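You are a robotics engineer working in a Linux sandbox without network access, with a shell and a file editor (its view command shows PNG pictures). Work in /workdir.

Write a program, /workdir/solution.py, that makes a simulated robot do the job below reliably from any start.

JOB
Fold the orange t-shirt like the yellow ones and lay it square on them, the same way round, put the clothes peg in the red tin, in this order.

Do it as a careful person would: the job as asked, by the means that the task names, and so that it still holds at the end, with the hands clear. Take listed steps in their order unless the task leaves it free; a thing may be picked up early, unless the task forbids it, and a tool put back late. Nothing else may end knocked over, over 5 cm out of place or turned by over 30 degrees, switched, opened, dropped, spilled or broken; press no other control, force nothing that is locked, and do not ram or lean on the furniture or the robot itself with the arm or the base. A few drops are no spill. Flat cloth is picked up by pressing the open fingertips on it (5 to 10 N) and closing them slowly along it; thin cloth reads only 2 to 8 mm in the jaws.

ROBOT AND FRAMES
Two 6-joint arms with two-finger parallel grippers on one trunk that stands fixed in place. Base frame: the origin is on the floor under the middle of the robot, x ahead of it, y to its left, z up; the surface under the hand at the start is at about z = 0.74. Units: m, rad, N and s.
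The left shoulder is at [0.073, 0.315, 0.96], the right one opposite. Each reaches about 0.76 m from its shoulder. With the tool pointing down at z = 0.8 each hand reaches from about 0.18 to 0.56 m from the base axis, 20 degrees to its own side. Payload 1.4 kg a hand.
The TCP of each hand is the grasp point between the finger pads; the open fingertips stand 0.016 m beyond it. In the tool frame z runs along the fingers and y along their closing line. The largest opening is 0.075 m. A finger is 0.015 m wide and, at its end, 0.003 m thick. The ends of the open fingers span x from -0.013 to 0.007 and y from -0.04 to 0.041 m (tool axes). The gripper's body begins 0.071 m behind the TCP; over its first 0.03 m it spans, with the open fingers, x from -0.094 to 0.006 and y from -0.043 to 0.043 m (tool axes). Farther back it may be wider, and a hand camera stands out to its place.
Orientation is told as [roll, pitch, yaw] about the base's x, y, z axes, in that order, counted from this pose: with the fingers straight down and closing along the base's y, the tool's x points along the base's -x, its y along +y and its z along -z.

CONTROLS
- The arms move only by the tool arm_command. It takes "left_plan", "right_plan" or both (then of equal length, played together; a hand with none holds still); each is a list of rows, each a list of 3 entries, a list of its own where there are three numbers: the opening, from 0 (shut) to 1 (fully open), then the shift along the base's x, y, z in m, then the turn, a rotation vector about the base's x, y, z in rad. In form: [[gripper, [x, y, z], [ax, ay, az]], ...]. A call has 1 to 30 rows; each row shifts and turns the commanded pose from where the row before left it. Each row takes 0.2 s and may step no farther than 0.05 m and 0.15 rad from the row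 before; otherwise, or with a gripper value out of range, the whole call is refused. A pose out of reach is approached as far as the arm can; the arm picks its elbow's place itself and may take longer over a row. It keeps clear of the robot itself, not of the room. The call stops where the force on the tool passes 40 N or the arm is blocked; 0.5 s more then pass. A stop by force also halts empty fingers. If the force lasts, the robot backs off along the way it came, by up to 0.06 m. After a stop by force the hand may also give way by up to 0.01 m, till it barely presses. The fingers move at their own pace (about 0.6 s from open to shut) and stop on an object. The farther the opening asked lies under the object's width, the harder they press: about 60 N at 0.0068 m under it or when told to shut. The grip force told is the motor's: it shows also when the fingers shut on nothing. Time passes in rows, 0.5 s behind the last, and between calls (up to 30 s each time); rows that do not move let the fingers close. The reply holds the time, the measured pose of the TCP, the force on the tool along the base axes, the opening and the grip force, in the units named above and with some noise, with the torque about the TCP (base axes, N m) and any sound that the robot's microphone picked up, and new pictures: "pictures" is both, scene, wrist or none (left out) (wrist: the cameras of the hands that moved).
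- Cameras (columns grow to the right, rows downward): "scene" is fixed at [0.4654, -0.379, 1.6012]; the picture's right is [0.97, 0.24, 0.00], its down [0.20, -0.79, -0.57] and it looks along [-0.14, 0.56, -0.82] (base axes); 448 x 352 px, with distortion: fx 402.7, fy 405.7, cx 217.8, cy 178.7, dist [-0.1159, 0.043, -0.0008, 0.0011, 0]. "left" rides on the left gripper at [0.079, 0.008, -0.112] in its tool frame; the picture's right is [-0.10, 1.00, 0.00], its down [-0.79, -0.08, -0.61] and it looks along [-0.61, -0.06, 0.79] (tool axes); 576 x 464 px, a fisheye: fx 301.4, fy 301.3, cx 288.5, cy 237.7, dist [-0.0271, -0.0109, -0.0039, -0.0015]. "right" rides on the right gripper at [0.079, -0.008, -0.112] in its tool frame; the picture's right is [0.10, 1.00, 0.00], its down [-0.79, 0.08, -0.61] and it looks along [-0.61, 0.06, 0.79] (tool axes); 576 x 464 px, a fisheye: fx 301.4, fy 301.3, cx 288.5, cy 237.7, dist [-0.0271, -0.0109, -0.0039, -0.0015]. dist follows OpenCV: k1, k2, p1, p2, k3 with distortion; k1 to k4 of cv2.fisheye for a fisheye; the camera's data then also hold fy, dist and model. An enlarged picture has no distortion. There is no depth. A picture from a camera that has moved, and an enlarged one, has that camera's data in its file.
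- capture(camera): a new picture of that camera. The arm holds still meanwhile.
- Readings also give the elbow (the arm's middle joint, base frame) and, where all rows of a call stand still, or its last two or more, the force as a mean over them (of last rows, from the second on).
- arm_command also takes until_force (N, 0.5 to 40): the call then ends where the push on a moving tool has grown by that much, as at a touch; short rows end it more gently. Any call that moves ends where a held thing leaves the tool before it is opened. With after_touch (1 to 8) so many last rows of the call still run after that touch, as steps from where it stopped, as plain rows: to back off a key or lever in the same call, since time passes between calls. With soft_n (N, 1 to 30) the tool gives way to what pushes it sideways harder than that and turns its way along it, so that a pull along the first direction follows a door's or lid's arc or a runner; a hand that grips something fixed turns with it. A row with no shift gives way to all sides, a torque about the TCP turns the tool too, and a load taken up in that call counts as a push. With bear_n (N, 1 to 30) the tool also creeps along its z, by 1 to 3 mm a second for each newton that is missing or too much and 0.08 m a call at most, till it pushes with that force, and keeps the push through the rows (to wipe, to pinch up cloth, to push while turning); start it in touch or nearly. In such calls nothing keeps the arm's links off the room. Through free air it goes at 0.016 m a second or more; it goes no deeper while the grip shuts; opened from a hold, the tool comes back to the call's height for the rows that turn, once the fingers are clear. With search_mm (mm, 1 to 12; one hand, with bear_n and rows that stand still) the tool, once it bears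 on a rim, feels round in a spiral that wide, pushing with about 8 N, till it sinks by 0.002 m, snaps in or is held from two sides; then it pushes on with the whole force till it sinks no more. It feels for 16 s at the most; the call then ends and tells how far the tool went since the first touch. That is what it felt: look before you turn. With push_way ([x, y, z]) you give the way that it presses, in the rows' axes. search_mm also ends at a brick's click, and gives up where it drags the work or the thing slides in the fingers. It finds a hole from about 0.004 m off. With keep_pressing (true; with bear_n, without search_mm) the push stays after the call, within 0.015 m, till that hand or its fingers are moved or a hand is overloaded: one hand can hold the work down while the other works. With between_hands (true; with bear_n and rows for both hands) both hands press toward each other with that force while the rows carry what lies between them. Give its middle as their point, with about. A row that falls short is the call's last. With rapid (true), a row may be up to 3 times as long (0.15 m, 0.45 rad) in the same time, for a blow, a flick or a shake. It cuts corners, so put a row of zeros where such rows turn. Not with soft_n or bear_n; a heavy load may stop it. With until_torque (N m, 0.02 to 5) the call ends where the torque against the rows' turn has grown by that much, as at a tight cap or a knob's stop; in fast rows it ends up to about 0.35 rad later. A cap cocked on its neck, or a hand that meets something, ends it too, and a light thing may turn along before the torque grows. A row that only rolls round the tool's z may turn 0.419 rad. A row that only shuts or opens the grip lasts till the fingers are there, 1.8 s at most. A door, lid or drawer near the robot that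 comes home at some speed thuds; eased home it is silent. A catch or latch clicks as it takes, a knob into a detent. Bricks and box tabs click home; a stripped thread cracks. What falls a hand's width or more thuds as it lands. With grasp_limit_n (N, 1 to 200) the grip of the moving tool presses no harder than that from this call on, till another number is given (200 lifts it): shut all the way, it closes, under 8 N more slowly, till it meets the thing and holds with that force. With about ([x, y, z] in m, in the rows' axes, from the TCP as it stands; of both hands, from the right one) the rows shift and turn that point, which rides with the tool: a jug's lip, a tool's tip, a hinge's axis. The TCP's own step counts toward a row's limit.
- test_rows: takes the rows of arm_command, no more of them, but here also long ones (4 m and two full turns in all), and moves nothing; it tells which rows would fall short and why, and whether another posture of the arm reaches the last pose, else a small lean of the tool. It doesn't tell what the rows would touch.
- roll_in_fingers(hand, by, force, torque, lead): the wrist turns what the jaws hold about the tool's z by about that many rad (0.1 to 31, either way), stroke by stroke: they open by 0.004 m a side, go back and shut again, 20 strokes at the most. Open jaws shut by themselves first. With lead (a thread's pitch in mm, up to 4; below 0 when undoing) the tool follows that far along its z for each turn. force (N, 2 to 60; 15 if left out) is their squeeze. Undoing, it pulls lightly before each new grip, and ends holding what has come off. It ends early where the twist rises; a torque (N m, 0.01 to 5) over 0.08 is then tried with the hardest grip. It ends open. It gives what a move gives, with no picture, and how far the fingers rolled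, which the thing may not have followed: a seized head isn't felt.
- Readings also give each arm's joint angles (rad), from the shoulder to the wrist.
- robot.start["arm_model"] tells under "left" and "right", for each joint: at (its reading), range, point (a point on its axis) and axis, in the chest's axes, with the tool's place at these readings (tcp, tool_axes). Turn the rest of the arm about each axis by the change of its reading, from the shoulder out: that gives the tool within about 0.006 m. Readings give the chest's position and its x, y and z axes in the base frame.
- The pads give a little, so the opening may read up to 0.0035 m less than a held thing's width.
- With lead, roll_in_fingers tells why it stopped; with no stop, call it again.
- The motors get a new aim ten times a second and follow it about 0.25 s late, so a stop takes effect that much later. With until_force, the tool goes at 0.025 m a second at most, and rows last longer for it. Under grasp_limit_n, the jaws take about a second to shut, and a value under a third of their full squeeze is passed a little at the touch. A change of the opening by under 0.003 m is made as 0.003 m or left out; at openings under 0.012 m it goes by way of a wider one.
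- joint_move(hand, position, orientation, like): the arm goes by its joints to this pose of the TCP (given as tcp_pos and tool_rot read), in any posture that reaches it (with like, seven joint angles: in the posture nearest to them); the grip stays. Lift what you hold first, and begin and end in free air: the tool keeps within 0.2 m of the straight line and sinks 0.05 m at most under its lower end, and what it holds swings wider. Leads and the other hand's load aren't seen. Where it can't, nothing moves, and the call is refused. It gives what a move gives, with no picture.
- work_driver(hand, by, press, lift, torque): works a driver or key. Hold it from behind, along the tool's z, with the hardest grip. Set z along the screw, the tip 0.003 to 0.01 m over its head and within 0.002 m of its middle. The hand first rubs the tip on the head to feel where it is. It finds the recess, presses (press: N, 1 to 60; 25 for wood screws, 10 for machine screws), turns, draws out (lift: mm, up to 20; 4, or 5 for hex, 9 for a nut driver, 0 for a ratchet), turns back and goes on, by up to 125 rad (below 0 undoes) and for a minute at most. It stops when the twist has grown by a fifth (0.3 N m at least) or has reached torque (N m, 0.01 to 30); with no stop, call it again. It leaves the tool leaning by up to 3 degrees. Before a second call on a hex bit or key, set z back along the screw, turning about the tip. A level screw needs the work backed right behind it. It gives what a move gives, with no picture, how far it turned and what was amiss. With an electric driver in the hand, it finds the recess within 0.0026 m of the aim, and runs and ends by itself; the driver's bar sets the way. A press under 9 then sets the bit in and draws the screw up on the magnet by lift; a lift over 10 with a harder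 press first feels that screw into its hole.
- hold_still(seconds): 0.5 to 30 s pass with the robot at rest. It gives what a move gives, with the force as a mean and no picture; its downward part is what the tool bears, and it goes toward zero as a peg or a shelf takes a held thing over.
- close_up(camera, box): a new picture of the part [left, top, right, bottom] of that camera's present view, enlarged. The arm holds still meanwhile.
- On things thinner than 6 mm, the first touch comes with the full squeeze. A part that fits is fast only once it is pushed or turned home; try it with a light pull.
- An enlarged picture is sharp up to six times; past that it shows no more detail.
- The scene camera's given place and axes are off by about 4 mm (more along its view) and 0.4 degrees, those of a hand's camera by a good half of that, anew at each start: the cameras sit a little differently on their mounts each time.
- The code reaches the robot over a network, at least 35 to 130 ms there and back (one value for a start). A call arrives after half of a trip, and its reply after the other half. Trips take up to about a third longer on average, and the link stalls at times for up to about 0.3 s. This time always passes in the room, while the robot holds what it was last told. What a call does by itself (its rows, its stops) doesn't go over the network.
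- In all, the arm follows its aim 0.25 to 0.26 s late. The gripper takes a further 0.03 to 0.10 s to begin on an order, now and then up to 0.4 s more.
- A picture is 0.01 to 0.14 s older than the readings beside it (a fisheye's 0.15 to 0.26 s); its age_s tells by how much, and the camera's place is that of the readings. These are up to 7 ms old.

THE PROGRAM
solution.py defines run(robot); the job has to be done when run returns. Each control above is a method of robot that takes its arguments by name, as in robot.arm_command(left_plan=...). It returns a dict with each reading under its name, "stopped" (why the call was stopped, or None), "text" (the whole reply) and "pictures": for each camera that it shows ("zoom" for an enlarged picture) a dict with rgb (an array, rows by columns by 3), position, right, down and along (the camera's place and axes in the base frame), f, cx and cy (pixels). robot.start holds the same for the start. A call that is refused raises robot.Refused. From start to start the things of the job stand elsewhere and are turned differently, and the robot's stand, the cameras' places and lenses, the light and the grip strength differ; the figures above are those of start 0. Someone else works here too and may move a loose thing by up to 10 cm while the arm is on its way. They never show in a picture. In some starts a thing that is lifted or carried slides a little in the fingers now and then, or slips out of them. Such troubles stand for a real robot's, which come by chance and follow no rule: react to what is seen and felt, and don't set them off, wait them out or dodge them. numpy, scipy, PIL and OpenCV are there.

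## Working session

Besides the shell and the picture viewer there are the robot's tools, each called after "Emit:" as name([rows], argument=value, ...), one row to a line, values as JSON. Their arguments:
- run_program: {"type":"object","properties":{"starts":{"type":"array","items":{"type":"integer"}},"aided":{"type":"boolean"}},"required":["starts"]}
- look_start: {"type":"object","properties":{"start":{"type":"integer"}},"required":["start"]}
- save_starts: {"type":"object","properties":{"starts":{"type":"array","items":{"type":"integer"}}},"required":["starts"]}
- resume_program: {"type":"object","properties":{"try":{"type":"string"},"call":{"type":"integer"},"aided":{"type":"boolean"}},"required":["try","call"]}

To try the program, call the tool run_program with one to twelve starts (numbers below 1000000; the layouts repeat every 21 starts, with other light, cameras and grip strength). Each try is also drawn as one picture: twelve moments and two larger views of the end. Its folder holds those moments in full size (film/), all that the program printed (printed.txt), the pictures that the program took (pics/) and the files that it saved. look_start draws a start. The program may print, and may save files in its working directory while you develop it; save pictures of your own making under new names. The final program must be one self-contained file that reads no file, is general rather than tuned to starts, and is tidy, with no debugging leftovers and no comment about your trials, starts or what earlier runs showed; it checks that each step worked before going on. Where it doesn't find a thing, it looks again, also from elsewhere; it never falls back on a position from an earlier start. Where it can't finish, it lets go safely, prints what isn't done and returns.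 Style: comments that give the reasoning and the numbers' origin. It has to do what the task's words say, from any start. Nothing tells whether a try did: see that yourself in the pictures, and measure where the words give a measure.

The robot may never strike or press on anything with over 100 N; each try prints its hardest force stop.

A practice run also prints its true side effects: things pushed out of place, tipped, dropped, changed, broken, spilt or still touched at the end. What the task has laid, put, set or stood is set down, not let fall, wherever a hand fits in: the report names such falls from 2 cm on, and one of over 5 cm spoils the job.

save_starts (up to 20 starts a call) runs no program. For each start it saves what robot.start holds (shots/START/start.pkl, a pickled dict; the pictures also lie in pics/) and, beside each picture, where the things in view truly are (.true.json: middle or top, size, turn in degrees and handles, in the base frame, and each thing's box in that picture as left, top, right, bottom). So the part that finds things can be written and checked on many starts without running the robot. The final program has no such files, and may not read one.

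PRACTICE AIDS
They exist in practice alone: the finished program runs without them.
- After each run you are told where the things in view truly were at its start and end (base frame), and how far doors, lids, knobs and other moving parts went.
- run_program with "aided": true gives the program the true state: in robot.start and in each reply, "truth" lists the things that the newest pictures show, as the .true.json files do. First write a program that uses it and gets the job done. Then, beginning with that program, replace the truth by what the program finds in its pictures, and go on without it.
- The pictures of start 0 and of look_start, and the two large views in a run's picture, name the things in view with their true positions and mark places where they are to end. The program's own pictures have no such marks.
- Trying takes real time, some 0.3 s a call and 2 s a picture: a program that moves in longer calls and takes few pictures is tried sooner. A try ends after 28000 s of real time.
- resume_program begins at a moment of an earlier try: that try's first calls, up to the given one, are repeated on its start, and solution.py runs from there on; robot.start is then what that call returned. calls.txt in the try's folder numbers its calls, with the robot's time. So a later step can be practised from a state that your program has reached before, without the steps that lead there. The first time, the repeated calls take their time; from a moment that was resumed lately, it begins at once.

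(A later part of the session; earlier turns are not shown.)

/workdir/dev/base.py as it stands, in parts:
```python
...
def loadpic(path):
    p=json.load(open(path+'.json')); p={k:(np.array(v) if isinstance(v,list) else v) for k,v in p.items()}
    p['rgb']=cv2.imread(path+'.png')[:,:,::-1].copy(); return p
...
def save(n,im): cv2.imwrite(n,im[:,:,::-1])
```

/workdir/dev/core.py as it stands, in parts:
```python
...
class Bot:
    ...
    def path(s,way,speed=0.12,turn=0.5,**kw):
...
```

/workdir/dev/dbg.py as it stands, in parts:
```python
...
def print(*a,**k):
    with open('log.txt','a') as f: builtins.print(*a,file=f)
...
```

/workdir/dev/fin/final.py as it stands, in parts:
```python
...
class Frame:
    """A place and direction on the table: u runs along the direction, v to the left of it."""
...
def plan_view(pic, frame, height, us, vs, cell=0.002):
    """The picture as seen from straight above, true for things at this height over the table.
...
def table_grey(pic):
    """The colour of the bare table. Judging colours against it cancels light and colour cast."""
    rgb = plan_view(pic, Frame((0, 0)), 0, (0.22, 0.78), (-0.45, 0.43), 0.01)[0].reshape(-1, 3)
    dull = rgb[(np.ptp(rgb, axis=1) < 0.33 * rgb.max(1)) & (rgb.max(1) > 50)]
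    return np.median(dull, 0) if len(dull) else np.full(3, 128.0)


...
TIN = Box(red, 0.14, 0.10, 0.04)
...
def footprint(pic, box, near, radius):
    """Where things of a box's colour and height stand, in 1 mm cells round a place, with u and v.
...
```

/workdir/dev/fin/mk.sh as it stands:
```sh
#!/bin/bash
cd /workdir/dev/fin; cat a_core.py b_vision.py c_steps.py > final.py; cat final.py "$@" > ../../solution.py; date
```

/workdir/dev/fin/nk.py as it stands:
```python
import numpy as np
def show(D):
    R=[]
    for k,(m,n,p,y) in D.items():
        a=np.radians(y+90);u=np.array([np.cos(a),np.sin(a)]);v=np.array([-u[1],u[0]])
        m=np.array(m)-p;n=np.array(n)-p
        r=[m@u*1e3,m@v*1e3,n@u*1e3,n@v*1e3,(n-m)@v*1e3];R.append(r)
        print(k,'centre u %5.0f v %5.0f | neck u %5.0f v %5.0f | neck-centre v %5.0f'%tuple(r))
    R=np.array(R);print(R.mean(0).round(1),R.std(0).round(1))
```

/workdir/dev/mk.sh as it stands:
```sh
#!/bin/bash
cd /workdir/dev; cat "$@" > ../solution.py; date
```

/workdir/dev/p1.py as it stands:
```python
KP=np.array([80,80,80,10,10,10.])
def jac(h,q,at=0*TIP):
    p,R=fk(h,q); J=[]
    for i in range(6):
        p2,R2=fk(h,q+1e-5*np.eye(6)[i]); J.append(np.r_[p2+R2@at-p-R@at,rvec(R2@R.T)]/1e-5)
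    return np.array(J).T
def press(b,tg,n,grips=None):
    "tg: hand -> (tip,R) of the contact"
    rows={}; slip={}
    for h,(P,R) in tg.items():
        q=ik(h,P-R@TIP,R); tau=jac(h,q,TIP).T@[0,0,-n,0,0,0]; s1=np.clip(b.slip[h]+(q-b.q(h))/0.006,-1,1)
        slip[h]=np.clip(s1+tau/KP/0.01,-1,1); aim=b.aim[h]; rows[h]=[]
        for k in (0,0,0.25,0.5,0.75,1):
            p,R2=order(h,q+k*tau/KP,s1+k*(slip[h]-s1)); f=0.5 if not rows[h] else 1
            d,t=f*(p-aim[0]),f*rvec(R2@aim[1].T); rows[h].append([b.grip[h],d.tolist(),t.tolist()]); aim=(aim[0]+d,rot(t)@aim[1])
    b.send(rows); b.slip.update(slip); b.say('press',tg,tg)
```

View /workdir/dev/o.png

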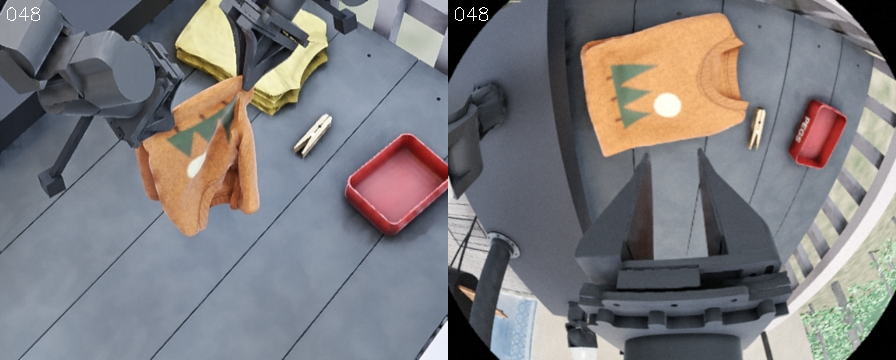

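```bash
cd /workdir/dev/fin; ./mk.sh; cmp final.py ../../solution.py && echo plain; awk 'length>110' final.py; grep -c "pickle\|truth\|open(" ../../solution.py; cp final.py final_run49.py; cp c_steps.py c_steps_run49.py; cp b_vision.py b_vision_run49.py; md5sum ../../solution.py; python3 -m pyflakes final.py 2>&1 | head
```

```text
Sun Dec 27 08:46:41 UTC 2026
plain
0
f148474c8e0e827a6b0ac742837aa2ab  ../../solution.py
python3.13: No module named pyflakes
```

Emit:
run_program(starts=[556,557,558,559,560,561,562,563,564,565,566,567])

```text
start 556: the program ran to its end; ended at 224 s after 115 calls; force stops 0; side effects: none; picture: runs/049_start556/film.png
truly, at the start (base frame, m): orange t-shirt middle [0.43, -0.207, 0.742], its own corners (two of the hem, then the upper outer ends) [[0.182, -0.066, 0.742], [0.218, -0.397, 0.742], [0.571, -0.446, 0.743], [0.517, 0.056, 0.743]], the middle of its top edge [0.632, -0.186, 0.742], 100% lying open; clothes peg middle [0.485, 0.236, 0.747], turned -95.0 degrees; peg tin top [0.586, 0.319, 0.744], turned -68.0 degrees; folded yellow t-shirt middle [0.291, 0.293, 0.771], turned -96.0 degrees; folded yellow t-shirt middle [0.3, 0.279, 0.75], turned -98.0 degrees; red tin middle [0.586, 0.319, 0.76], turned -68.0 degrees
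truly, at the end (base frame, m): orange t-shirt middle [0.283, 0.298, 0.795], its own corners (two of the hem, then the upper outer ends) [[0.393, 0.319, 0.792], [0.364, 0.264, 0.792], [0.347, 0.292, 0.794], [0.317, 0.246, 0.805]], the middle of its top edge [0.398, 0.304, 0.789], 27% lying open; clothes peg middle [0.596, 0.322, 0.751], turned -81.0 degrees; peg tin top [0.586, 0.319, 0.744], turned -68.0 degrees; porch post middle [0.24, -0.575, 0.764], turned -90.0 degrees; gable with a hole middle [0.245, -0.635, 0.777], turned 0.0 degrees; porch post middle [0.32, -0.575, 0.764], turned -90.0 degrees; long plain log middle [0.245, -0.695, 0.75], turned 0.0 degrees; chimney middle [0.42, -0.575, 0.759], turned -90.0 degrees; long green log middle [0.245, -0.745, 0.75], turned 0.0 degrees; plain gable middle [0.425, -0.635, 0.777], turned 0.0 degrees; long plain log middle [0.245, -0.795, 0.75], turned 0.0 degrees; long green log middle [0.425, -0.695, 0.75], turned 0.0 degrees; folded yellow t-shirt middle [0.291, 0.293, 0.771], turned -96.0 degrees; long plain log middle [0.425, -0.745, 0.75], turned 0.0 degrees; long plain log middle [0.245, -0.845, 0.75], turned 0.0 degrees; folded yellow t-shirt middle [0.3, 0.279, 0.75], turned -98.0 degrees
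The shirt is on the pile and the peg is in the tin.

start 557: the program ran to its end; ended at 209 s after 109 calls; force stops 0; side effects: none; picture: runs/049_start557/film.png
truly, at the start (base frame, m): orange t-shirt middle [0.503, -0.158, 0.742], its own corners (two of the hem, then the upper outer ends) [[0.224, -0.1, 0.742], [0.358, -0.404, 0.742], [0.709, -0.343, 0.743], [0.506, 0.119, 0.743]], the middle of its top edge [0.688, -0.077, 0.742], 100% lying open; clothes peg middle [0.539, 0.258, 0.747], turned -83.0 degrees; peg tin top [0.679, 0.31, 0.744], turned -94.0 degrees; folded yellow t-shirt middle [0.314, 0.307, 0.771], turned -93.0 degrees; folded yellow t-shirt middle [0.324, 0.296, 0.75], turned -95.0 degrees; red tin middle [0.679, 0.31, 0.76], turned -94.0 degrees
truly, at the end (base frame, m): orange t-shirt middle [0.309, 0.312, 0.795], its own corners (two of the hem, then the upper outer ends) [[0.386, 0.324, 0.8], [0.395, 0.276, 0.787], [0.349, 0.311, 0.791], [0.371, 0.27, 0.806]], the middle of its top edge [0.426, 0.31, 0.783], 28% lying open; clothes peg middle [0.695, 0.313, 0.751], turned -94.0 degrees; peg tin top [0.679, 0.31, 0.744], turned -94.0 degrees; porch post middle [0.29, -0.525, 0.764], turned -90.0 degrees; gable with a hole middle [0.295, -0.585, 0.777], turned 0.0 degrees; porch post middle [0.37, -0.525, 0.764], turned -90.0 degrees; long plain log middle [0.295, -0.645, 0.75], turned 0.0 degrees; long green log middle [0.295, -0.695, 0.75], turned 0.0 degrees; long plain log middle [0.295, -0.745, 0.75], turned 0.0 degrees; chimney middle [0.47, -0.525, 0.759], turned -90.0 degrees; plain gable middle [0.475, -0.585, 0.777], turned 0.0 degrees; long plain log middle [0.295, -0.795, 0.75], turned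 0.0 degrees; folded yellow t-shirt middle [0.314, 0.307, 0.771], turned -93.0 degrees; long plain log middle [0.475, -0.695, 0.75], turned 0.0 degrees; folded yellow t-shirt middle [0.324, 0.296, 0.75], turned -95.0 degrees; long plain log middle [0.475, -0.745, 0.75], turned 0.0 degrees
The shirt is on the pile and the peg is in the tin.

start 558: the program ran to its end; ended at 259 s after 143 calls; force stops 0; side effects: none; picture: runs/049_start558/film.png
truly, at the start (base frame, m): orange t-shirt middle [0.423, -0.221, 0.742], its own corners (two of the hem, then the upper outer ends) [[0.193, -0.053, 0.742], [0.19, -0.385, 0.742], [0.536, -0.474, 0.743], [0.54, 0.03, 0.743]], the middle of its top edge [0.626, -0.223, 0.742], 100% lying open; clothes peg middle [0.519, 0.378, 0.747], turned -135.0 degrees; peg tin top [0.628, 0.169, 0.744], turned -65.0 degrees; folded yellow t-shirt middle [0.285, 0.295, 0.771], turned -89.0 degrees; folded yellow t-shirt middle [0.295, 0.287, 0.75], turned -92.0 degrees; red tin middle [0.628, 0.169, 0.76], turned -65.0 degrees
truly, at the end (base frame, m): orange t-shirt middle [0.276, 0.296, 0.795], its own corners (two of the hem, then the upper outer ends) [[0.375, 0.346, 0.786], [0.367, 0.26, 0.79], [0.346, 0.292, 0.787], [0.317, 0.242, 0.808]], the middle of its top edge [0.389, 0.303, 0.783], 27% lying open; clothes peg middle [0.625, 0.162, 0.751], turned -89.0 degrees; peg tin top [0.628, 0.169, 0.744], turned -65.0 degrees; porch post middle [0.24, -0.575, 0.764], turned -90.0 degrees; gable with a hole middle [0.245, -0.635, 0.777], turned 0.0 degrees; porch post middle [0.32, -0.575, 0.764], turned -90.0 degrees; long plain log middle [0.245, -0.695, 0.75], turned 0.0 degrees; chimney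 middle [0.42, -0.575, 0.759], turned -90.0 degrees; long green log middle [0.245, -0.745, 0.75], turned 0.0 degrees; plain gable middle [0.425, -0.635, 0.777], turned 0.0 degrees; long plain log middle [0.245, -0.795, 0.75], turned 0.0 degrees; long green log middle [0.425, -0.695, 0.75], turned 0.0 degrees; folded yellow t-shirt middle [0.285, 0.295, 0.771], turned -89.0 degrees; long plain log middle [0.425, -0.745, 0.75], turned 0.0 degrees; long plain log middle [0.245, -0.845, 0.75], turned 0.0 degrees; folded yellow t-shirt middle [0.295, 0.287, 0.75], turned -92.0 degrees
The shirt is on the pile and the peg is in the tin.

start 559: the program ran to its end; ended at 222 s after 112 calls; force stops 0; side effects: clothes peg was let fall 2 cm into its place; picture: runs/049_start559/film.png
truly, at the start (base frame, m): orange t-shirt middle [0.562, -0.14, 0.742], its own corners (two of the hem, then the upper outer ends) [[0.348, 0.049, 0.742], [0.315, -0.283, 0.742], [0.652, -0.402, 0.743], [0.701, 0.1, 0.743]], the middle of its top edge [0.764, -0.159, 0.742], 100% lying open; clothes peg middle [0.548, 0.263, 0.747], turned -92.0 degrees; peg tin top [0.697, 0.346, 0.744], turned -128.0 degrees; folded yellow t-shirt middle [0.364, 0.279, 0.771], turned -85.0 degrees; folded yellow t-shirt middle [0.377, 0.275, 0.75], turned -88.0 degrees
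truly, at the end (base frame, m): orange t-shirt middle [0.36, 0.275, 0.795], its own corners (two of the hem, then the upper outer ends) [[0.429, 0.321, 0.795], [0.444, 0.278, 0.79], [0.413, 0.291, 0.789], [0.422, 0.228, 0.802]], the middle of its top edge [0.479, 0.271, 0.782], 28% lying open; clothes peg middle [0.695, 0.341, 0.751], turned -93.0 degrees; peg tin top [0.697, 0.346, 0.744], turned -128.0 degrees; porch post middle [0.34, -0.525, 0.764], turned -90.0 degrees; gable with a hole middle [0.345, -0.585, 0.777], turned 0.0 degrees; long plain log middle [0.345, -0.645, 0.75], turned 0.0 degrees; porch post middle [0.42, -0.525, 0.764], turned -90.0 degrees; long green log middle [0.345, -0.695, 0.75], turned 0.0 degrees; long plain log middle [0.345, -0.745, 0.75], turned 0.0 degrees; chimney middle [0.52, -0.525, 0.759], turned -90.0 degrees; plain gable middle [0.525, -0.585, 0.777], turned 0.0 degrees; long plain log middle [0.345, -0.795, 0.75], turned 0.0 degrees; long plain log middle [0.525, -0.695, 0.75], turned 0.0 degrees; folded yellow t-shirt middle [0.364, 0.279, 0.771], turned -85.0 degrees; long plain log middle [0.525, -0.745, 0.75], turned 0.0 degrees; folded yellow t-shirt middle [0.377, 0.275, 0.75], turned -88.0 degrees
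The shirt is on the pile and the peg is in the tin.

start 560: the program ran to its end; ended at 213 s after 109 calls; force stops 0; side effects: none; picture: runs/049_start560/film.png
truly, at the start (base frame, m): orange t-shirt middle [0.44, -0.134, 0.742], its own corners (two of the hem, then the upper outer ends) [[0.183, -0.01, 0.742], [0.241, -0.338, 0.742], [0.597, -0.362, 0.743], [0.509, 0.134, 0.743]], the middle of its top edge [0.64, -0.099, 0.742], 100% lying open; clothes peg middle [0.482, 0.249, 0.747], turned -134.0 degrees; peg tin top [0.688, 0.339, 0.744], turned -56.0 degrees; folded yellow t-shirt middle [0.278, 0.315, 0.771], turned -79.0 degrees; folded yellow t-shirt middle [0.292, 0.315, 0.75], turned -81.0 degrees
truly, at the end (base frame, m): orange t-shirt middle [0.285, 0.312, 0.797], its own corners (two of the hem, then the upper outer ends) [[0.381, 0.359, 0.792], [0.374, 0.335, 0.79], [0.334, 0.331, 0.803], [0.33, 0.257, 0.799]], the middle of its top edge [0.392, 0.318, 0.789], 25% lying open; clothes peg middle [0.693, 0.341, 0.751], turned -94.0 degrees; peg tin top [0.688, 0.339, 0.744], turned -56.0 degrees; gable with a hole middle [0.245, -0.535, 0.777], turned 0.0 degrees; porch post middle [0.24, -0.475, 0.764], turned -90.0 degrees; porch post middle [0.32, -0.475, 0.764], turned -90.0 degrees; long plain log middle [0.245, -0.595, 0.75], turned 0.0 degrees; long green log middle [0.245, -0.645, 0.75], turned 0.0 degrees; long plain log middle [0.245, -0.695, 0.75], turned 0.0 degrees; plain gable middle [0.425, -0.535, 0.777], turned 0.0 degrees; chimney middle [0.42, -0.475, 0.759], turned -90.0 degrees; long green log middle [0.425, -0.595, 0.75], turned 0.0 degrees; long plain log middle [0.245, -0.745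, 0.75], turned 0.0 degrees; long plain log middle [0.425, -0.645, 0.75], turned 0.0 degrees; long plain log middle [0.425, -0.695, 0.75], turned 0.0 degrees; long plain log middle [0.425, -0.745, 0.75], turned 0.0 degrees
The shirt is on the pile and the peg is in the tin.

start 561: the program ran to its end; ended at 210 s after 110 calls; force stops 0; side effects: none; picture: runs/049_start561/film.png
truly, at the start (base frame, m): orange t-shirt middle [0.427, -0.113, 0.742], its own corners (two of the hem, then the upper outer ends) [[0.206, 0.067, 0.742], [0.186, -0.265, 0.742], [0.526, -0.372, 0.743], [0.557, 0.131, 0.743]], the middle of its top edge [0.63, -0.126, 0.742], 100% lying open; clothes peg middle [0.546, 0.249, 0.747], turned -119.0 degrees; peg tin top [0.69, 0.288, 0.744], turned -114.0 degrees; folded yellow t-shirt middle [0.298, 0.367, 0.771], turned -87.0 degrees; folded yellow t-shirt middle [0.31, 0.361, 0.75], turned -90.0 degrees
truly, at the end (base frame, m): orange t-shirt middle [0.287, 0.38, 0.795], its own corners (two of the hem, then the upper outer ends) [[0.387, 0.438, 0.784], [0.368, 0.37, 0.788], [0.335, 0.401, 0.787], [0.35, 0.338, 0.811]], the middle of its top edge [0.4, 0.387, 0.784], 27% lying open; clothes peg middle [0.713, 0.271, 0.751], turned -114.0 degrees; peg tin top [0.691, 0.287, 0.744], turned -114.0 degrees; porch post middle [0.24, -0.525, 0.764], turned -90.0 degrees; gable with a hole middle [0.245, -0.585, 0.777], turned 0.0 degrees; porch post middle [0.32, -0.525, 0.764], turned -90.0 degrees; long plain log middle [0.245, -0.645, 0.75], turned 0.0 degrees; long green log middle [0.245, -0.695, 0.75], turned 0.0 degrees; chimney middle [0.42, -0.525, 0.759], turned -90.0 degrees; plain gable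 middle [0.425, -0.585, 0.777], turned 0.0 degrees; long plain log middle [0.245, -0.745, 0.75], turned 0.0 degrees; long green log middle [0.425, -0.645, 0.75], turned 0.0 degrees; folded yellow t-shirt middle [0.298, 0.367, 0.771], turned -87.0 degrees; long plain log middle [0.425, -0.695, 0.75], turned 0.0 degrees; folded yellow t-shirt middle [0.31, 0.361, 0.75], turned -90.0 degrees; long plain log middle [0.245, -0.795, 0.75], turned 0.0 degrees
The shirt is on the pile and the peg is in the tin.

start 562: the program ran to its end; ended at 263 s after 142 calls; force stops 0; side effects: none; picture: runs/049_start562/film.png
truly, at the start (base frame, m): orange t-shirt middle [0.456, -0.087, 0.742], its own corners (two of the hem, then the upper outer ends) [[0.193, 0.024, 0.742], [0.268, -0.301, 0.742], [0.624, -0.307, 0.743], [0.511, 0.185, 0.743]], the middle of its top edge [0.654, -0.041, 0.742], 100% lying open; clothes peg middle [0.477, 0.303, 0.747], turned -110.0 degrees; peg tin top [0.59, 0.252, 0.744], turned -64.0 degrees; folded yellow t-shirt middle [0.28, 0.427, 0.771], turned -88.0 degrees; folded yellow t-shirt middle [0.291, 0.42, 0.75], turned -91.0 degrees; red tin middle [0.59, 0.252, 0.76], turned -64.0 degrees
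truly, at the end (base frame, m): orange t-shirt middle [0.279, 0.435, 0.795], its own corners (two of the hem, then the upper outer ends) [[0.374, 0.48, 0.788], [0.384, 0.407, 0.786], [0.323, 0.45, 0.79], [0.329, 0.388, 0.8]], the middle of its top edge [0.388, 0.438, 0.783], 27% lying open; clothes peg middle [0.591, 0.249, 0.751], turned -86.0 degrees; peg tin top [0.59, 0.252, 0.744], turned -64.0 degrees; gable with a hole middle [0.245, -0.535, 0.777], turned 0.0 degrees; porch post middle [0.24, -0.475, 0.764], turned -90.0 degrees; long plain log middle [0.245, -0.595, 0.75], turned 0.0 degrees; porch post middle [0.32, -0.475, 0.764], turned -90.0 degrees; long green log middle [0.245, -0.645, 0.75], turned 0.0 degrees; long plain log middle [0.245, -0.695, 0.75], turned 0.0 degrees; plain gable middle [0.425, -0.535, 0.777], turned 0.0 degrees; chimney middle [0.42, -0.475, 0.759], turned -90.0 degrees; folded yellow t-shirt middle [0.28, 0.427, 0.771], turned -88.0 degrees; long green log middle [0.425, -0.595, 0.75], turned 0.0 degrees; long plain log middle [0.245, -0.745, 0.75], turned 0.0 degrees; folded yellow t-shirt middle [0.291, 0.42, 0.75], turned -91.0 degrees; long plain log middle [0.425, -0.645, 0.75], turned 0.0 degrees
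The shirt is on the pile and the peg is in the tin.

start 563: the program ran to its end; ended at 212 s after 110 calls; force stops 0; side effects: none; picture: runs/049_start563/film.png
truly, at the start (base frame, m): orange t-shirt middle [0.501, -0.162, 0.742], its own corners (two of the hem, then the upper outer ends) [[0.261, -0.008, 0.742], [0.279, -0.34, 0.742], [0.629, -0.408, 0.743], [0.602, 0.096, 0.743]], the middle of its top edge [0.704, -0.151, 0.742], 100% lying open; clothes peg middle [0.557, 0.347, 0.747], turned -110.0 degrees; peg tin top [0.752, 0.306, 0.744], turned -78.0 degrees; folded yellow t-shirt middle [0.34, 0.304, 0.771], turned -101.0 degrees; folded yellow t-shirt middle [0.348, 0.291, 0.75], turned -104.0 degrees
truly, at the end (base frame, m): orange t-shirt middle [0.331, 0.3, 0.795], its own corners (two of the hem, then the upper outer ends) [[0.411, 0.313, 0.804], [0.417, 0.273, 0.797], [0.391, 0.328, 0.792], [0.37, 0.238, 0.799]], the middle of its top edge [0.435, 0.28, 0.784], 27% lying open; clothes peg middle [0.757, 0.309, 0.751], turned -82.0 degrees; peg tin top [0.752, 0.306, 0.744], turned -78.0 degrees; porch post middle [0.29, -0.525, 0.764], turned -90.0 degrees; gable with a hole middle [0.295, -0.585, 0.777], turned 0.0 degrees; porch post middle [0.37, -0.525, 0.764], turned -90.0 degrees; long plain log middle [0.295, -0.645, 0.75], turned 0.0 degrees; long green log middle [0.295, -0.695, 0.75], turned 0.0 degrees; long plain log middle [0.295, -0.745, 0.75], turned 0.0 degrees; chimney middle [0.47, -0.525, 0.759], turned -90.0 degrees; plain gable middle [0.475, -0.585, 0.777], turned 0.0 degrees; long plain log middle [0.295, -0.795, 0.75], turned 0.0 degrees; long plain log middle [0.475, -0.695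, 0.75], turned 0.0 degrees; folded yellow t-shirt middle [0.34, 0.304, 0.771], turned -101.0 degrees; long plain log middle [0.475, -0.745, 0.75], turned 0.0 degrees; folded yellow t-shirt middle [0.348, 0.291, 0.75], turned -104.0 degrees
The shirt is on the pile and the peg is in the tin.

start 564: the program ran to its end; ended at 214 s after 109 calls; force stops 0; side effects: none; picture: runs/049_start564/film.png
truly, at the start (base frame, m): orange t-shirt middle [0.416, -0.087, 0.742], its own corners (two of the hem, then the upper outer ends) [[0.196, 0.093, 0.742], [0.175, -0.239, 0.742], [0.515, -0.346, 0.743], [0.546, 0.157, 0.743]], the middle of its top edge [0.619, -0.1, 0.742], 100% lying open; clothes peg middle [0.522, 0.289, 0.747], turned -50.0 degrees; peg tin top [0.672, 0.353, 0.744], turned -88.0 degrees; folded yellow t-shirt middle [0.293, 0.322, 0.771], turned -84.0 degrees; folded yellow t-shirt middle [0.307, 0.319, 0.75], turned -86.0 degrees
truly, at the end (base frame, m): orange t-shirt middle [0.285, 0.325, 0.795], its own corners (two of the hem, then the upper outer ends) [[0.356, 0.363, 0.787], [0.39, 0.289, 0.786], [0.328, 0.322, 0.798], [0.352, 0.291, 0.797]], the middle of its top edge [0.399, 0.342, 0.783], 28% lying open; clothes peg middle [0.688, 0.351, 0.751], turned -77.0 degrees; peg tin top [0.672, 0.353, 0.744], turned -88.0 degrees; gable with a hole middle [0.245, -0.535, 0.777], turned 0.0 degrees; porch post middle [0.24, -0.475, 0.764], turned -90.0 degrees; porch post middle [0.32, -0.475, 0.764], turned -90.0 degrees; long plain log middle [0.245, -0.595, 0.75], turned 0.0 degrees; long green log middle [0.245, -0.645, 0.75], turned 0.0 degrees; long plain log middle [0.245, -0.695, 0.75], turned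 0.0 degrees; plain gable middle [0.425, -0.535, 0.777], turned 0.0 degrees; chimney middle [0.42, -0.475, 0.759], turned -90.0 degrees; long green log middle [0.425, -0.595, 0.75], turned 0.0 degrees; long plain log middle [0.245, -0.745, 0.75], turned 0.0 degrees; long plain log middle [0.425, -0.645, 0.75], turned 0.0 degrees; long plain log middle [0.425, -0.695, 0.75], turned 0.0 degrees; folded yellow t-shirt middle [0.293, 0.322, 0.771], turned -84.0 degrees
The shirt is on the pile and the peg is in the tin.

start 565: the program ran to its end; ended at 227 s after 114 calls; force stops 0; side effects: none; picture: runs/049_start565/film.png
truly, at the start (base frame, m): orange t-shirt middle [0.517, -0.125, 0.742], its own corners (two of the hem, then the upper outer ends) [[0.237, -0.068, 0.742], [0.373, -0.372, 0.742], [0.724, -0.309, 0.743], [0.518, 0.151, 0.742]], the middle of its top edge [0.702, -0.043, 0.742], 100% lying open; clothes peg middle [0.558, 0.218, 0.747], turned 61.0 degrees; peg tin top [0.669, 0.301, 0.744], turned -98.0 degrees; folded yellow t-shirt middle [0.336, 0.322, 0.771], turned -94.0 degrees; folded yellow t-shirt middle [0.345, 0.309, 0.75], turned -97.0 degrees
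truly, at the end (base frame, m): orange t-shirt middle [0.328, 0.321, 0.796], its own corners (two of the hem, then the upper outer ends) [[0.42, 0.351, 0.792], [0.402, 0.309, 0.789], [0.37, 0.338, 0.786], [0.376, 0.266, 0.806]], the middle of its top edge [0.446, 0.323, 0.783], 27% lying open; clothes peg middle [0.687, 0.3, 0.751], turned 80.0 degrees; peg tin top [0.669, 0.301, 0.744], turned -98.0 degrees; porch post middle [0.29, -0.525, 0.764], turned -90.0 degrees; gable with a hole middle [0.295, -0.585, 0.777], turned 0.0 degrees; porch post middle [0.37, -0.525, 0.764], turned -90.0 degrees; long plain log middle [0.295, -0.645, 0.75], turned 0.0 degrees; long green log middle [0.295, -0.695, 0.75], turned 0.0 degrees; long plain log middle [0.295, -0.745, 0.75], turned 0.0 degrees; chimney middle [0.47, -0.525, 0.759], turned -90.0 degrees; plain gable middle [0.475, -0.585, 0.777], turned 0.0 degrees; long green log middle [0.475, -0.645, 0.75], turned 0.0 degrees; long plain log middle [0.295, -0.795, 0.75], turned 0.0 degrees; long plain log middle [0.475, -0.695, 0.75], turned 0.0 degrees; folded yellow t-shirt middle [0.336, 0.322, 0.771], turned -94.0 degrees; long plain log middle [0.475, -0.745, 0.75], turned 0.0 degrees
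The shirt is on the pile and the peg is in the tin.

start 566: the program ran to its end; ended at 212 s after 110 calls; force stops 0; side effects: none; picture: runs/049_start566/film.png
truly, at the start (base frame, m): orange t-shirt middle [0.44, -0.065, 0.742], its own corners (two of the hem, then the upper outer ends) [[0.18, 0.052, 0.742], [0.246, -0.274, 0.742], [0.603, -0.289, 0.743], [0.502, 0.205, 0.743]], the middle of its top edge [0.639, -0.024, 0.742], 100% lying open; clothes peg middle [0.495, 0.338, 0.747], turned -110.0 degrees; peg tin top [0.62, 0.365, 0.744], turned -119.0 degrees; folded yellow t-shirt middle [0.29, 0.401, 0.771], turned -78.0 degrees; folded yellow t-shirt middle [0.304, 0.402, 0.75], turned -81.0 degrees
truly, at the end (base frame, m): orange t-shirt middle [0.289, 0.405, 0.796], its own corners (two of the hem, then the upper outer ends) [[0.386, 0.445, 0.795], [0.39, 0.414, 0.792], [0.341, 0.412, 0.797], [0.328, 0.353, 0.802]], the middle of its top edge [0.399, 0.416, 0.792], 26% lying open; clothes peg middle [0.628, 0.365, 0.751], turned -93.0 degrees; peg tin top [0.62, 0.365, 0.744], turned -119.0 degrees; gable with a hole middle [0.245, -0.535, 0.777], turned 0.0 degrees; porch post middle [0.24, -0.475, 0.764], turned -90.0 degrees; porch post middle [0.32, -0.475, 0.764], turned -90.0 degrees; long plain log middle [0.245, -0.595, 0.75], turned 0.0 degrees; long green log middle [0.245, -0.645, 0.75], turned 0.0 degrees; plain gable middle [0.425, -0.535, 0.777], turned 0.0 degrees; chimney middle [0.42, -0.475, 0.759], turned -90.0 degrees; long plain log middle [0.245, -0.695, 0.75], turned 0.0 degrees; long green log middle [0.425, -0.595, 0.75], turned 0.0 degrees; long plain log middle [0.425, -0.645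, 0.75], turned 0.0 degrees; long plain log middle [0.245, -0.745, 0.75], turned 0.0 degrees; folded yellow t-shirt middle [0.29, 0.401, 0.771], turned -78.0 degrees; long plain log middle [0.425, -0.695, 0.75], turned 0.0 degrees
The shirt is on the pile and the peg is in the tin.

start 567: the program ran to its end; ended at 221 s after 113 calls; force stops 0; side effects: none; picture: runs/049_start567/film.png
truly, at the start (base frame, m): orange t-shirt middle [0.459, -0.08, 0.742], its own corners (two of the hem, then the upper outer ends) [[0.212, 0.061, 0.742], [0.246, -0.27, 0.742], [0.599, -0.319, 0.743], [0.547, 0.182, 0.743]], the middle of its top edge [0.661, -0.06, 0.742], 100% lying open; clothes peg middle [0.518, 0.334, 0.747], turned -96.0 degrees; peg tin top [0.615, 0.255, 0.744], turned -107.0 degrees; folded yellow t-shirt middle [0.304, 0.364, 0.771], turned -80.0 degrees; folded yellow t-shirt middle [0.318, 0.364, 0.75], turned -83.0 degrees
truly, at the end (base frame, m): orange t-shirt middle [0.296, 0.359, 0.795], its own corners (two of the hem, then the upper outer ends) [[0.389, 0.414, 0.792], [0.394, 0.338, 0.786], [0.351, 0.383, 0.79], [0.337, 0.303, 0.798]], the middle of its top edge [0.403, 0.386, 0.783], 27% lying open; clothes peg middle [0.634, 0.248, 0.751], turned -106.0 degrees; peg tin top [0.615, 0.255, 0.744], turned -107.0 degrees; gable with a hole middle [0.245, -0.535, 0.777], turned 0.0 degrees; porch post middle [0.24, -0.475, 0.764], turned -90.0 degrees; porch post middle [0.32, -0.475, 0.764], turned -90.0 degrees; long plain log middle [0.245, -0.595, 0.75], turned 0.0 degrees; long green log middle [0.245, -0.645, 0.75], turned 0.0 degrees; plain gable middle [0.425, -0.535, 0.777], turned 0.0 degrees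; long plain log middle [0.245, -0.695, 0.75], turned 0.0 degrees; chimney middle [0.42, -0.475, 0.759], turned -90.0 degrees; long green log middle [0.425, -0.595, 0.75], turned 0.0 degrees; long plain log middle [0.245, -0.745, 0.75], turned 0.0 degrees; long plain log middle [0.425, -0.645, 0.75], turned 0.0 degrees; long plain log middle [0.425, -0.695, 0.75], turned 0.0 degrees; folded yellow t-shirt middle [0.302, 0.364, 0.771], turned -81.0 degrees
The shirt is on the pile and the peg is in the tin.
```

```bash
cd /workdir/dev/fin; python3 p1.py 049; python3 - <<'E'
import nk
nk.show({556:([0.283,0.298],[0.398,0.304],[0.291,0.293],-96),557:([0.309,0.312],[0.426,0.31],[0.314,0.307],-93),558:([0.276,0.296],[0.389,0.303],[0.285,0.295],-89),559:([0.36,0.275],[0.479,0.271],[0.364,0.279],-85),560:([0.285,0.312],[0.392,0.318],[0.278,0.315],-79),561:([0.287,0.38],[0.4,0.387],[0.298,0.367],-87),562:([0.279,0.435],[0.388,0.438],[0.28,0.427],-88),563:([0.331,0.3],[0.435,0.28],[0.34,0.304],-101),564:([0.285,0.325],[0.399,0.342],[0.293,0.322],-84),565:([0.328,0.321],[0.446,0.323],[0.336,0.322],-94),566:([0.289,0.405],[0.399,0.416],[0.29,0.401],-78),567:([0.296,0.359],[0.403,0.386],[0.302,0.364],-81)})
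E
for s in 558 562; do ls ../../runs/049_start$s/pics | grep png | sed 's/.png//' | tr '\n' ' '; echo; done
```

```text
556 u  -109  113 len  222 | v   -85  105 width  190 | far   -85  107 near   -81   97 | sun  -17 | cam shift 22
557 u  -111  114 len  225 | v   -89  100 width  189 | far   -84  102 near   -89   90 | sun  -28 | cam shift 10
558 u  -110  113 len  223 | v   -94   95 width  189 | far   -96   96 near   -88   89 | sun  -24 | cam shift 17
559 u  -113  112 len  225 | v   -96   89 width  185 | far   -90   91 near   -96   79 | sun  -45 | cam shift 6
560 u   -96  122 len  218 | v   -91   81 width  172 | far   -92   75 near   -89   82 | sun  -45 | cam shift 21
561 u  -118  111 len  229 | v   -79  117 width  196 | far   -77  119 near   -77   99 | sun  -14 | cam shift 15
562 u  -106  112 len  218 | v   -82  101 width  183 | far   -79  102 near   -83   96 | sun  -20 | cam shift 10
563 u  -115  107 len  222 | v   -98   88 width  186 | far   -99   89 near   -96   84 | sun  -38 | cam shift 21
564 u  -113  110 len  223 | v   -87  102 width  189 | far   -85  104 near   -88   93 | sun  -26 | cam shift 12
565 u  -114  113 len  227 | v   -93   96 width  189 | far   -83   99 near   -93   79 | sun  -32 | cam shift 12
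566 u  -104  114 len  218 | v   -89   92 width  181 | far   -90   90 near   -80   93 | sun  -26 | cam shift 8
567 u  -114  109 len  223 | v   -90   91 width  181 | far   -92   87 near   -86   93 | sun  -26 | cam shift 8
556 centre u    -8 v     4 | neck u   105 v    22 | neck-centre v    18
557 centre u    -5 v     5 | neck u   112 v     9 | neck-centre v     4
558 centre u    -9 v     1 | neck u   104 v     6 | neck-centre v     5
559 centre u    -4 v    -4 | neck u   114 v   -18 | neck-centre v   -14
560 centre u     6 v    -4 | neck u   112 v   -19 | neck-centre v   -15
561 centre u   -10 v    14 | neck u   103 v    15 | neck-centre v     1
562 centre u    -1 v     8 | neck u   108 v     7 | neck-centre v    -1
563 centre u    -8 v    -6 | neck u    98 v    -5 | neck-centre v     0
564 centre u    -8 v     4 | neck u   108 v     9 | neck-centre v     5
565 centre u    -8 v    -2 | neck u   110 v     9 | neck-centre v    10
566 centre u    -0 v     4 | neck u   110 v    -8 | neck-centre v   -12
567 centre u    -7 v    -4 | neck u   103 v     6 | neck-centre v    10
[ -5.2   1.7 107.2   2.7   1. ] [ 4.6  5.5  4.5 12.1  9.8]
000_left 000_right 000_scene 002_zoom 006_right 010_right 013_right 017_right 020_right 026_left 029_left 033_left 036_left 040_left 044_left 054_right 068_zoom 072_left 076_right 085_zoom 103_left 104_zoom 107_left 108_zoom 112_left 115_left 123_zoom 126_left 127_zoom 131_left 134_left 141_zoom 144_left 145_zoom 148_left 152_left 163_left 167_zoom 170_left 
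000_left 000_right 000_scene 002_zoom 006_right 010_right 013_right 017_right 020_right 026_left 029_left 033_left 036_left 040_left 044_left 054_right 069_zoom 073_left 077_right 086_zoom 104_left 105_zoom 109_left 110_zoom 113_left 116_left 123_zoom 127_left 128_zoom 131_left 134_left 145_left 148_zoom 151_left 154_left 156_zoom 160_left 167_zoom 171_left 
```

View /workdir/dev/o.png

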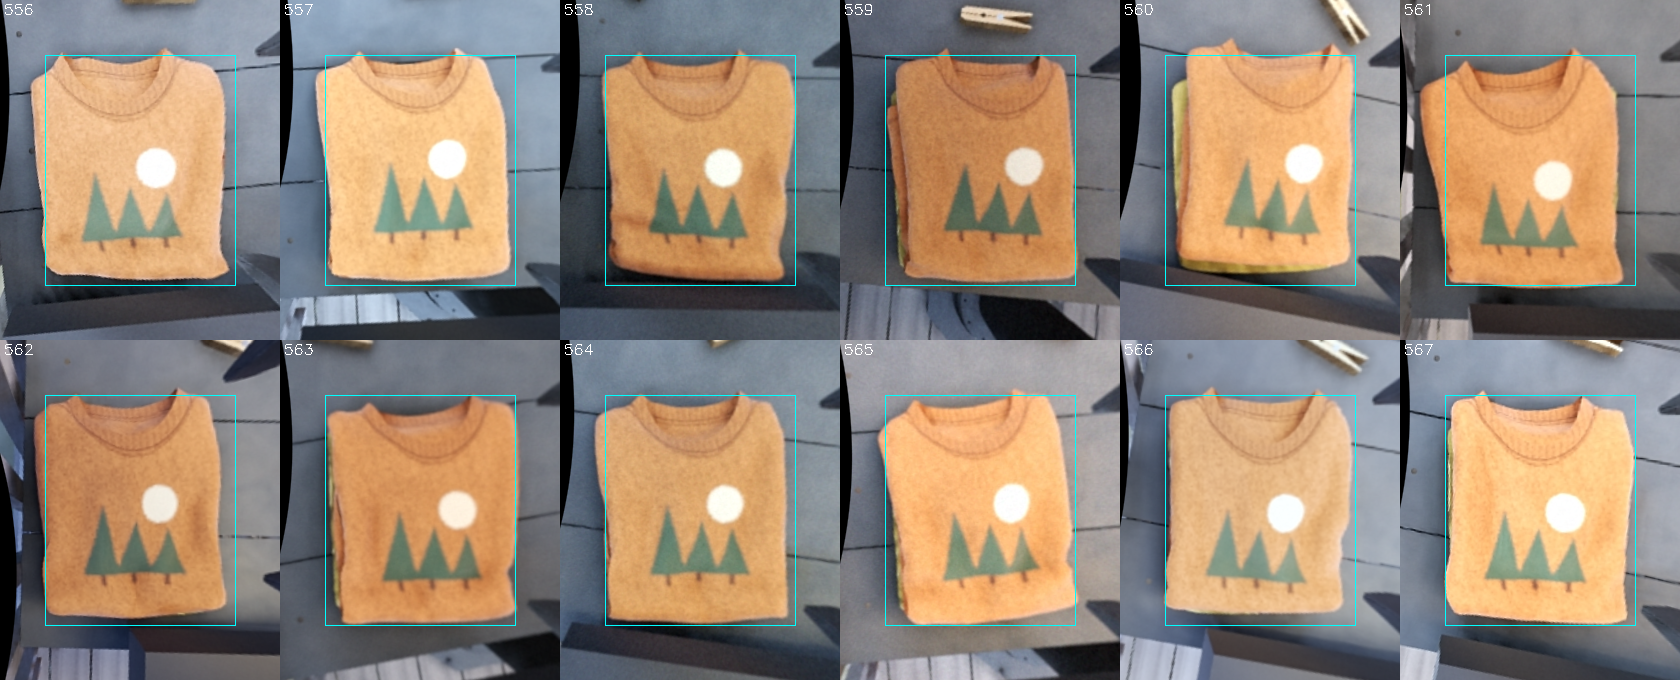

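```bash
cd /workdir/runs; python3 - <<'E'
import cv2,glob,numpy as np
rows=[]
for s,L in ((558,(115,123,134,141,152,163)),(562,(116,123,134,145,148,151)),(562,(154,156,160,167,171,171))):
    ims=[]
    for n in L:
        p=glob.glob(f'049_start{s}/pics/{n}_*.png')[0]
        im=cv2.resize(cv2.imread(p),(320,258)); cv2.putText(im,f'{s} {n}',(5,16),0,0.5,(255,255,255),1); ims.append(im)
    rows.append(np.hstack(ims))
cv2.imwrite('/workdir/dev/o.png',np.vstack(rows))
E
for s in 558 562; do sed -n '88,143p' 049_start$s/calls.txt | awk '{printf "%s:%s%s ", $1,$2,substr($4,1,2)}'; echo; done
```

```text
88:185.7ho 89:185.7ca 90:188.0ar 91:189.3ho 92:189.4ca 93:190.4ar 94:192.2ar 95:193.0ar 96:195.5ar 97:197.5ar 98:199.1ho 99:199.2cl 100:201.3ar 101:202.6ho 102:202.6ca 103:202.8cl 104:205.3ar 105:206.6ho 106:206.6ca 107:209.3ar 108:210.6ho 109:210.7ca 110:211.7ar 111:213.5ar 112:214.3ar 113:217.3ar 114:218.9ar 115:218.9cl 116:221.1ar 117:222.4ho 118:222.4ca 119:222.6cl 120:225.6ar 121:226.9ho 122:227.0ca 123:229.9ar 124:231.2ho 125:231.2ca 126:232.3ar 127:234.1ar 128:234.8ar 129:237.4ar 130:239.0ar 131:241.8ar 132:242.6ar 133:243.4ar 134:244.7ho 135:244.8ca 136:246.8ar 137:247.8ar 138:250.6ar 139:250.7cl 140:252.4ar 141:253.7ho 142:253.7ca 143:258.6ar 
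88:191.1ho 89:191.3ca 90:194.4ar 91:195.7ho 92:195.8ca 93:196.8ar 94:198.7ar 95:199.5ar 96:202.7ar 97:204.4ar 98:204.5cl 99:206.1ar 100:207.4ho 101:207.5ca 102:207.6cl 103:210.4ar 104:211.7ho 105:211.8ca 106:215.1ar 107:216.5ho 108:216.6ca 109:217.6ar 110:219.5ar 111:220.3ar 112:222.9ar 113:224.5ar 114:227.1ar 115:228.0ar 116:228.8ar 117:230.1ho 118:230.2ca 119:231.7ar 120:231.8cl 121:233.6ar 122:234.9ho 123:235.0ca 124:237.8ar 125:239.2ho 126:239.3ca 127:240.8ar 128:240.9cl 129:242.9ar 130:244.2ho 131:244.3ca 132:246.9ar 133:247.7ar 134:248.5ar 135:250.4ar 136:251.4ar 137:254.2ar 138:254.3cl 139:256.3ar 140:257.6ho 141:257.7ca 142:262.9ar 
```

View /workdir/dev/o.png

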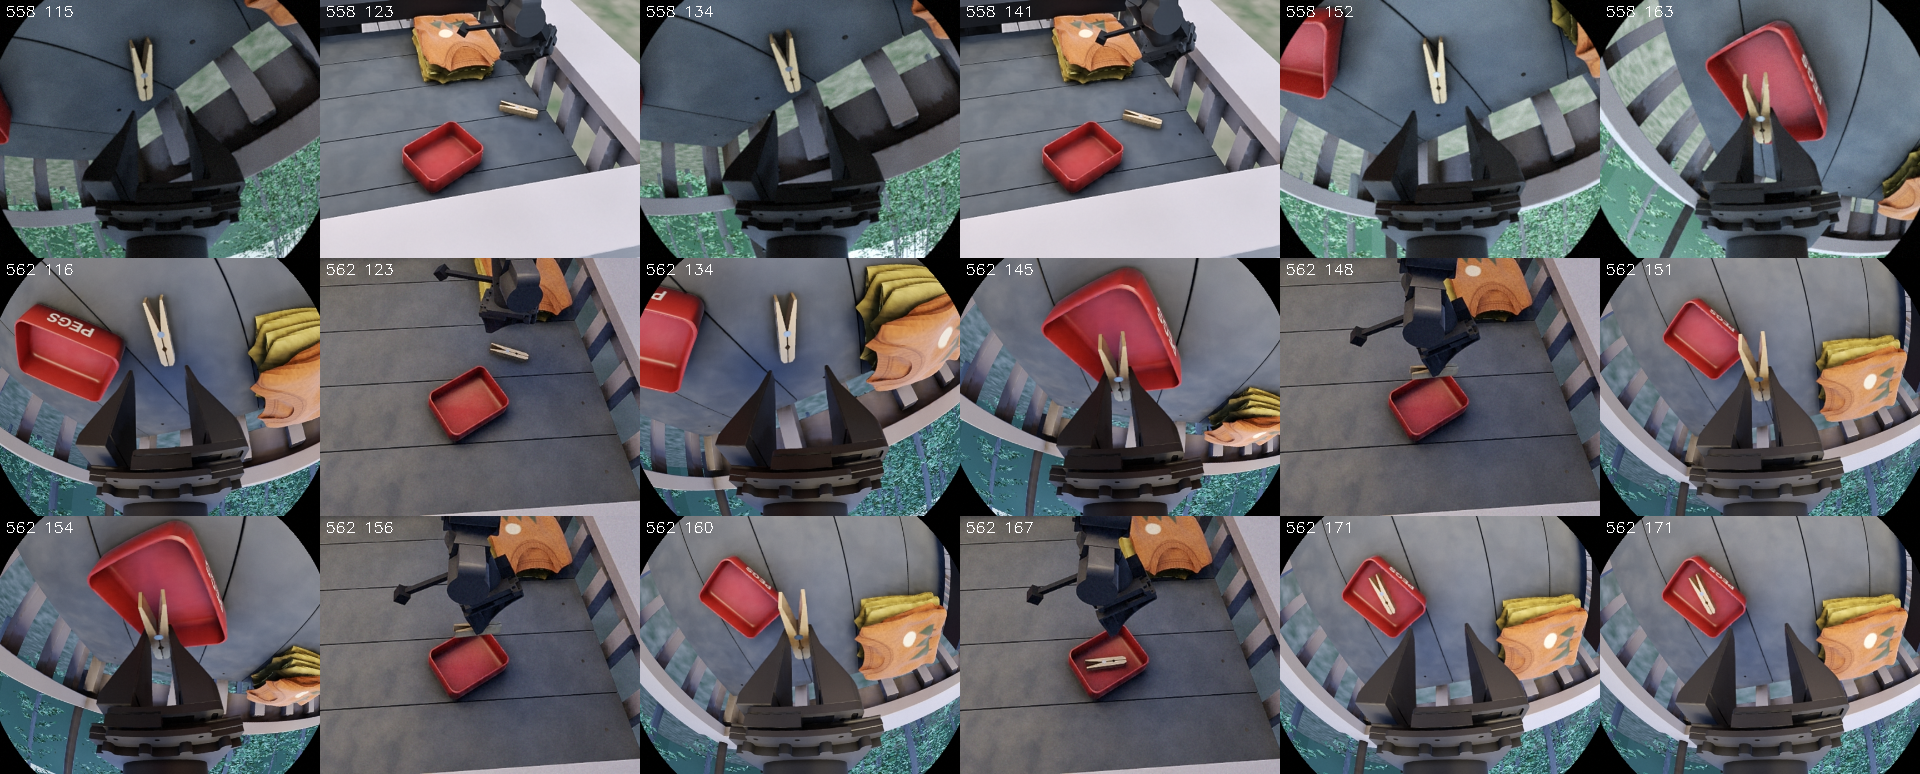

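```bash
cd /workdir/dev/fin; cat > y6.py <<'E'
import sys,glob; sys.path.insert(0,'..')
from base import loadpic,save
from final import *
ims=[]
for n in (145,154):
    p=loadpic(f'/workdir/runs/049_start562/pics/{n}_left'); p['grey']=table_grey(p)
    tin=Frame((0.59,0.252),np.radians(-64))
    mask,u,v=footprint(p,TIN,tin,0.18)
    within=mask&(abs(u)<0.09)&(abs(v)<0.07)
    print(n,p['grey'],within.sum(),mask.sum(),round(within.sum()/mask.sum(),2),0.25*140*100)
    rgb=plan_view(p,tin,0.02,(-0.18,0.18),(-0.18,0.18),0.001)[0].copy(); ims+=[rgb,np.dstack([mask*255]*3).astype(np.uint8)]
save('../o.png',np.hstack(ims))
E
python3 y6.py; cat > w17.py <<'E'


def run(robot):
    print({k: robot.start[k] for k in ('stopped', 'time', 'left_tcp_pos', 'left_width', 'left_finger_force')})
E
./mk.sh w17.py
```

```text
145 [109. 114. 127.] 10113 12161 0.83 3500.0
154 [104. 109. 122.] 10889 12511 0.87 3500.0
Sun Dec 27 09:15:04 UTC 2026
```

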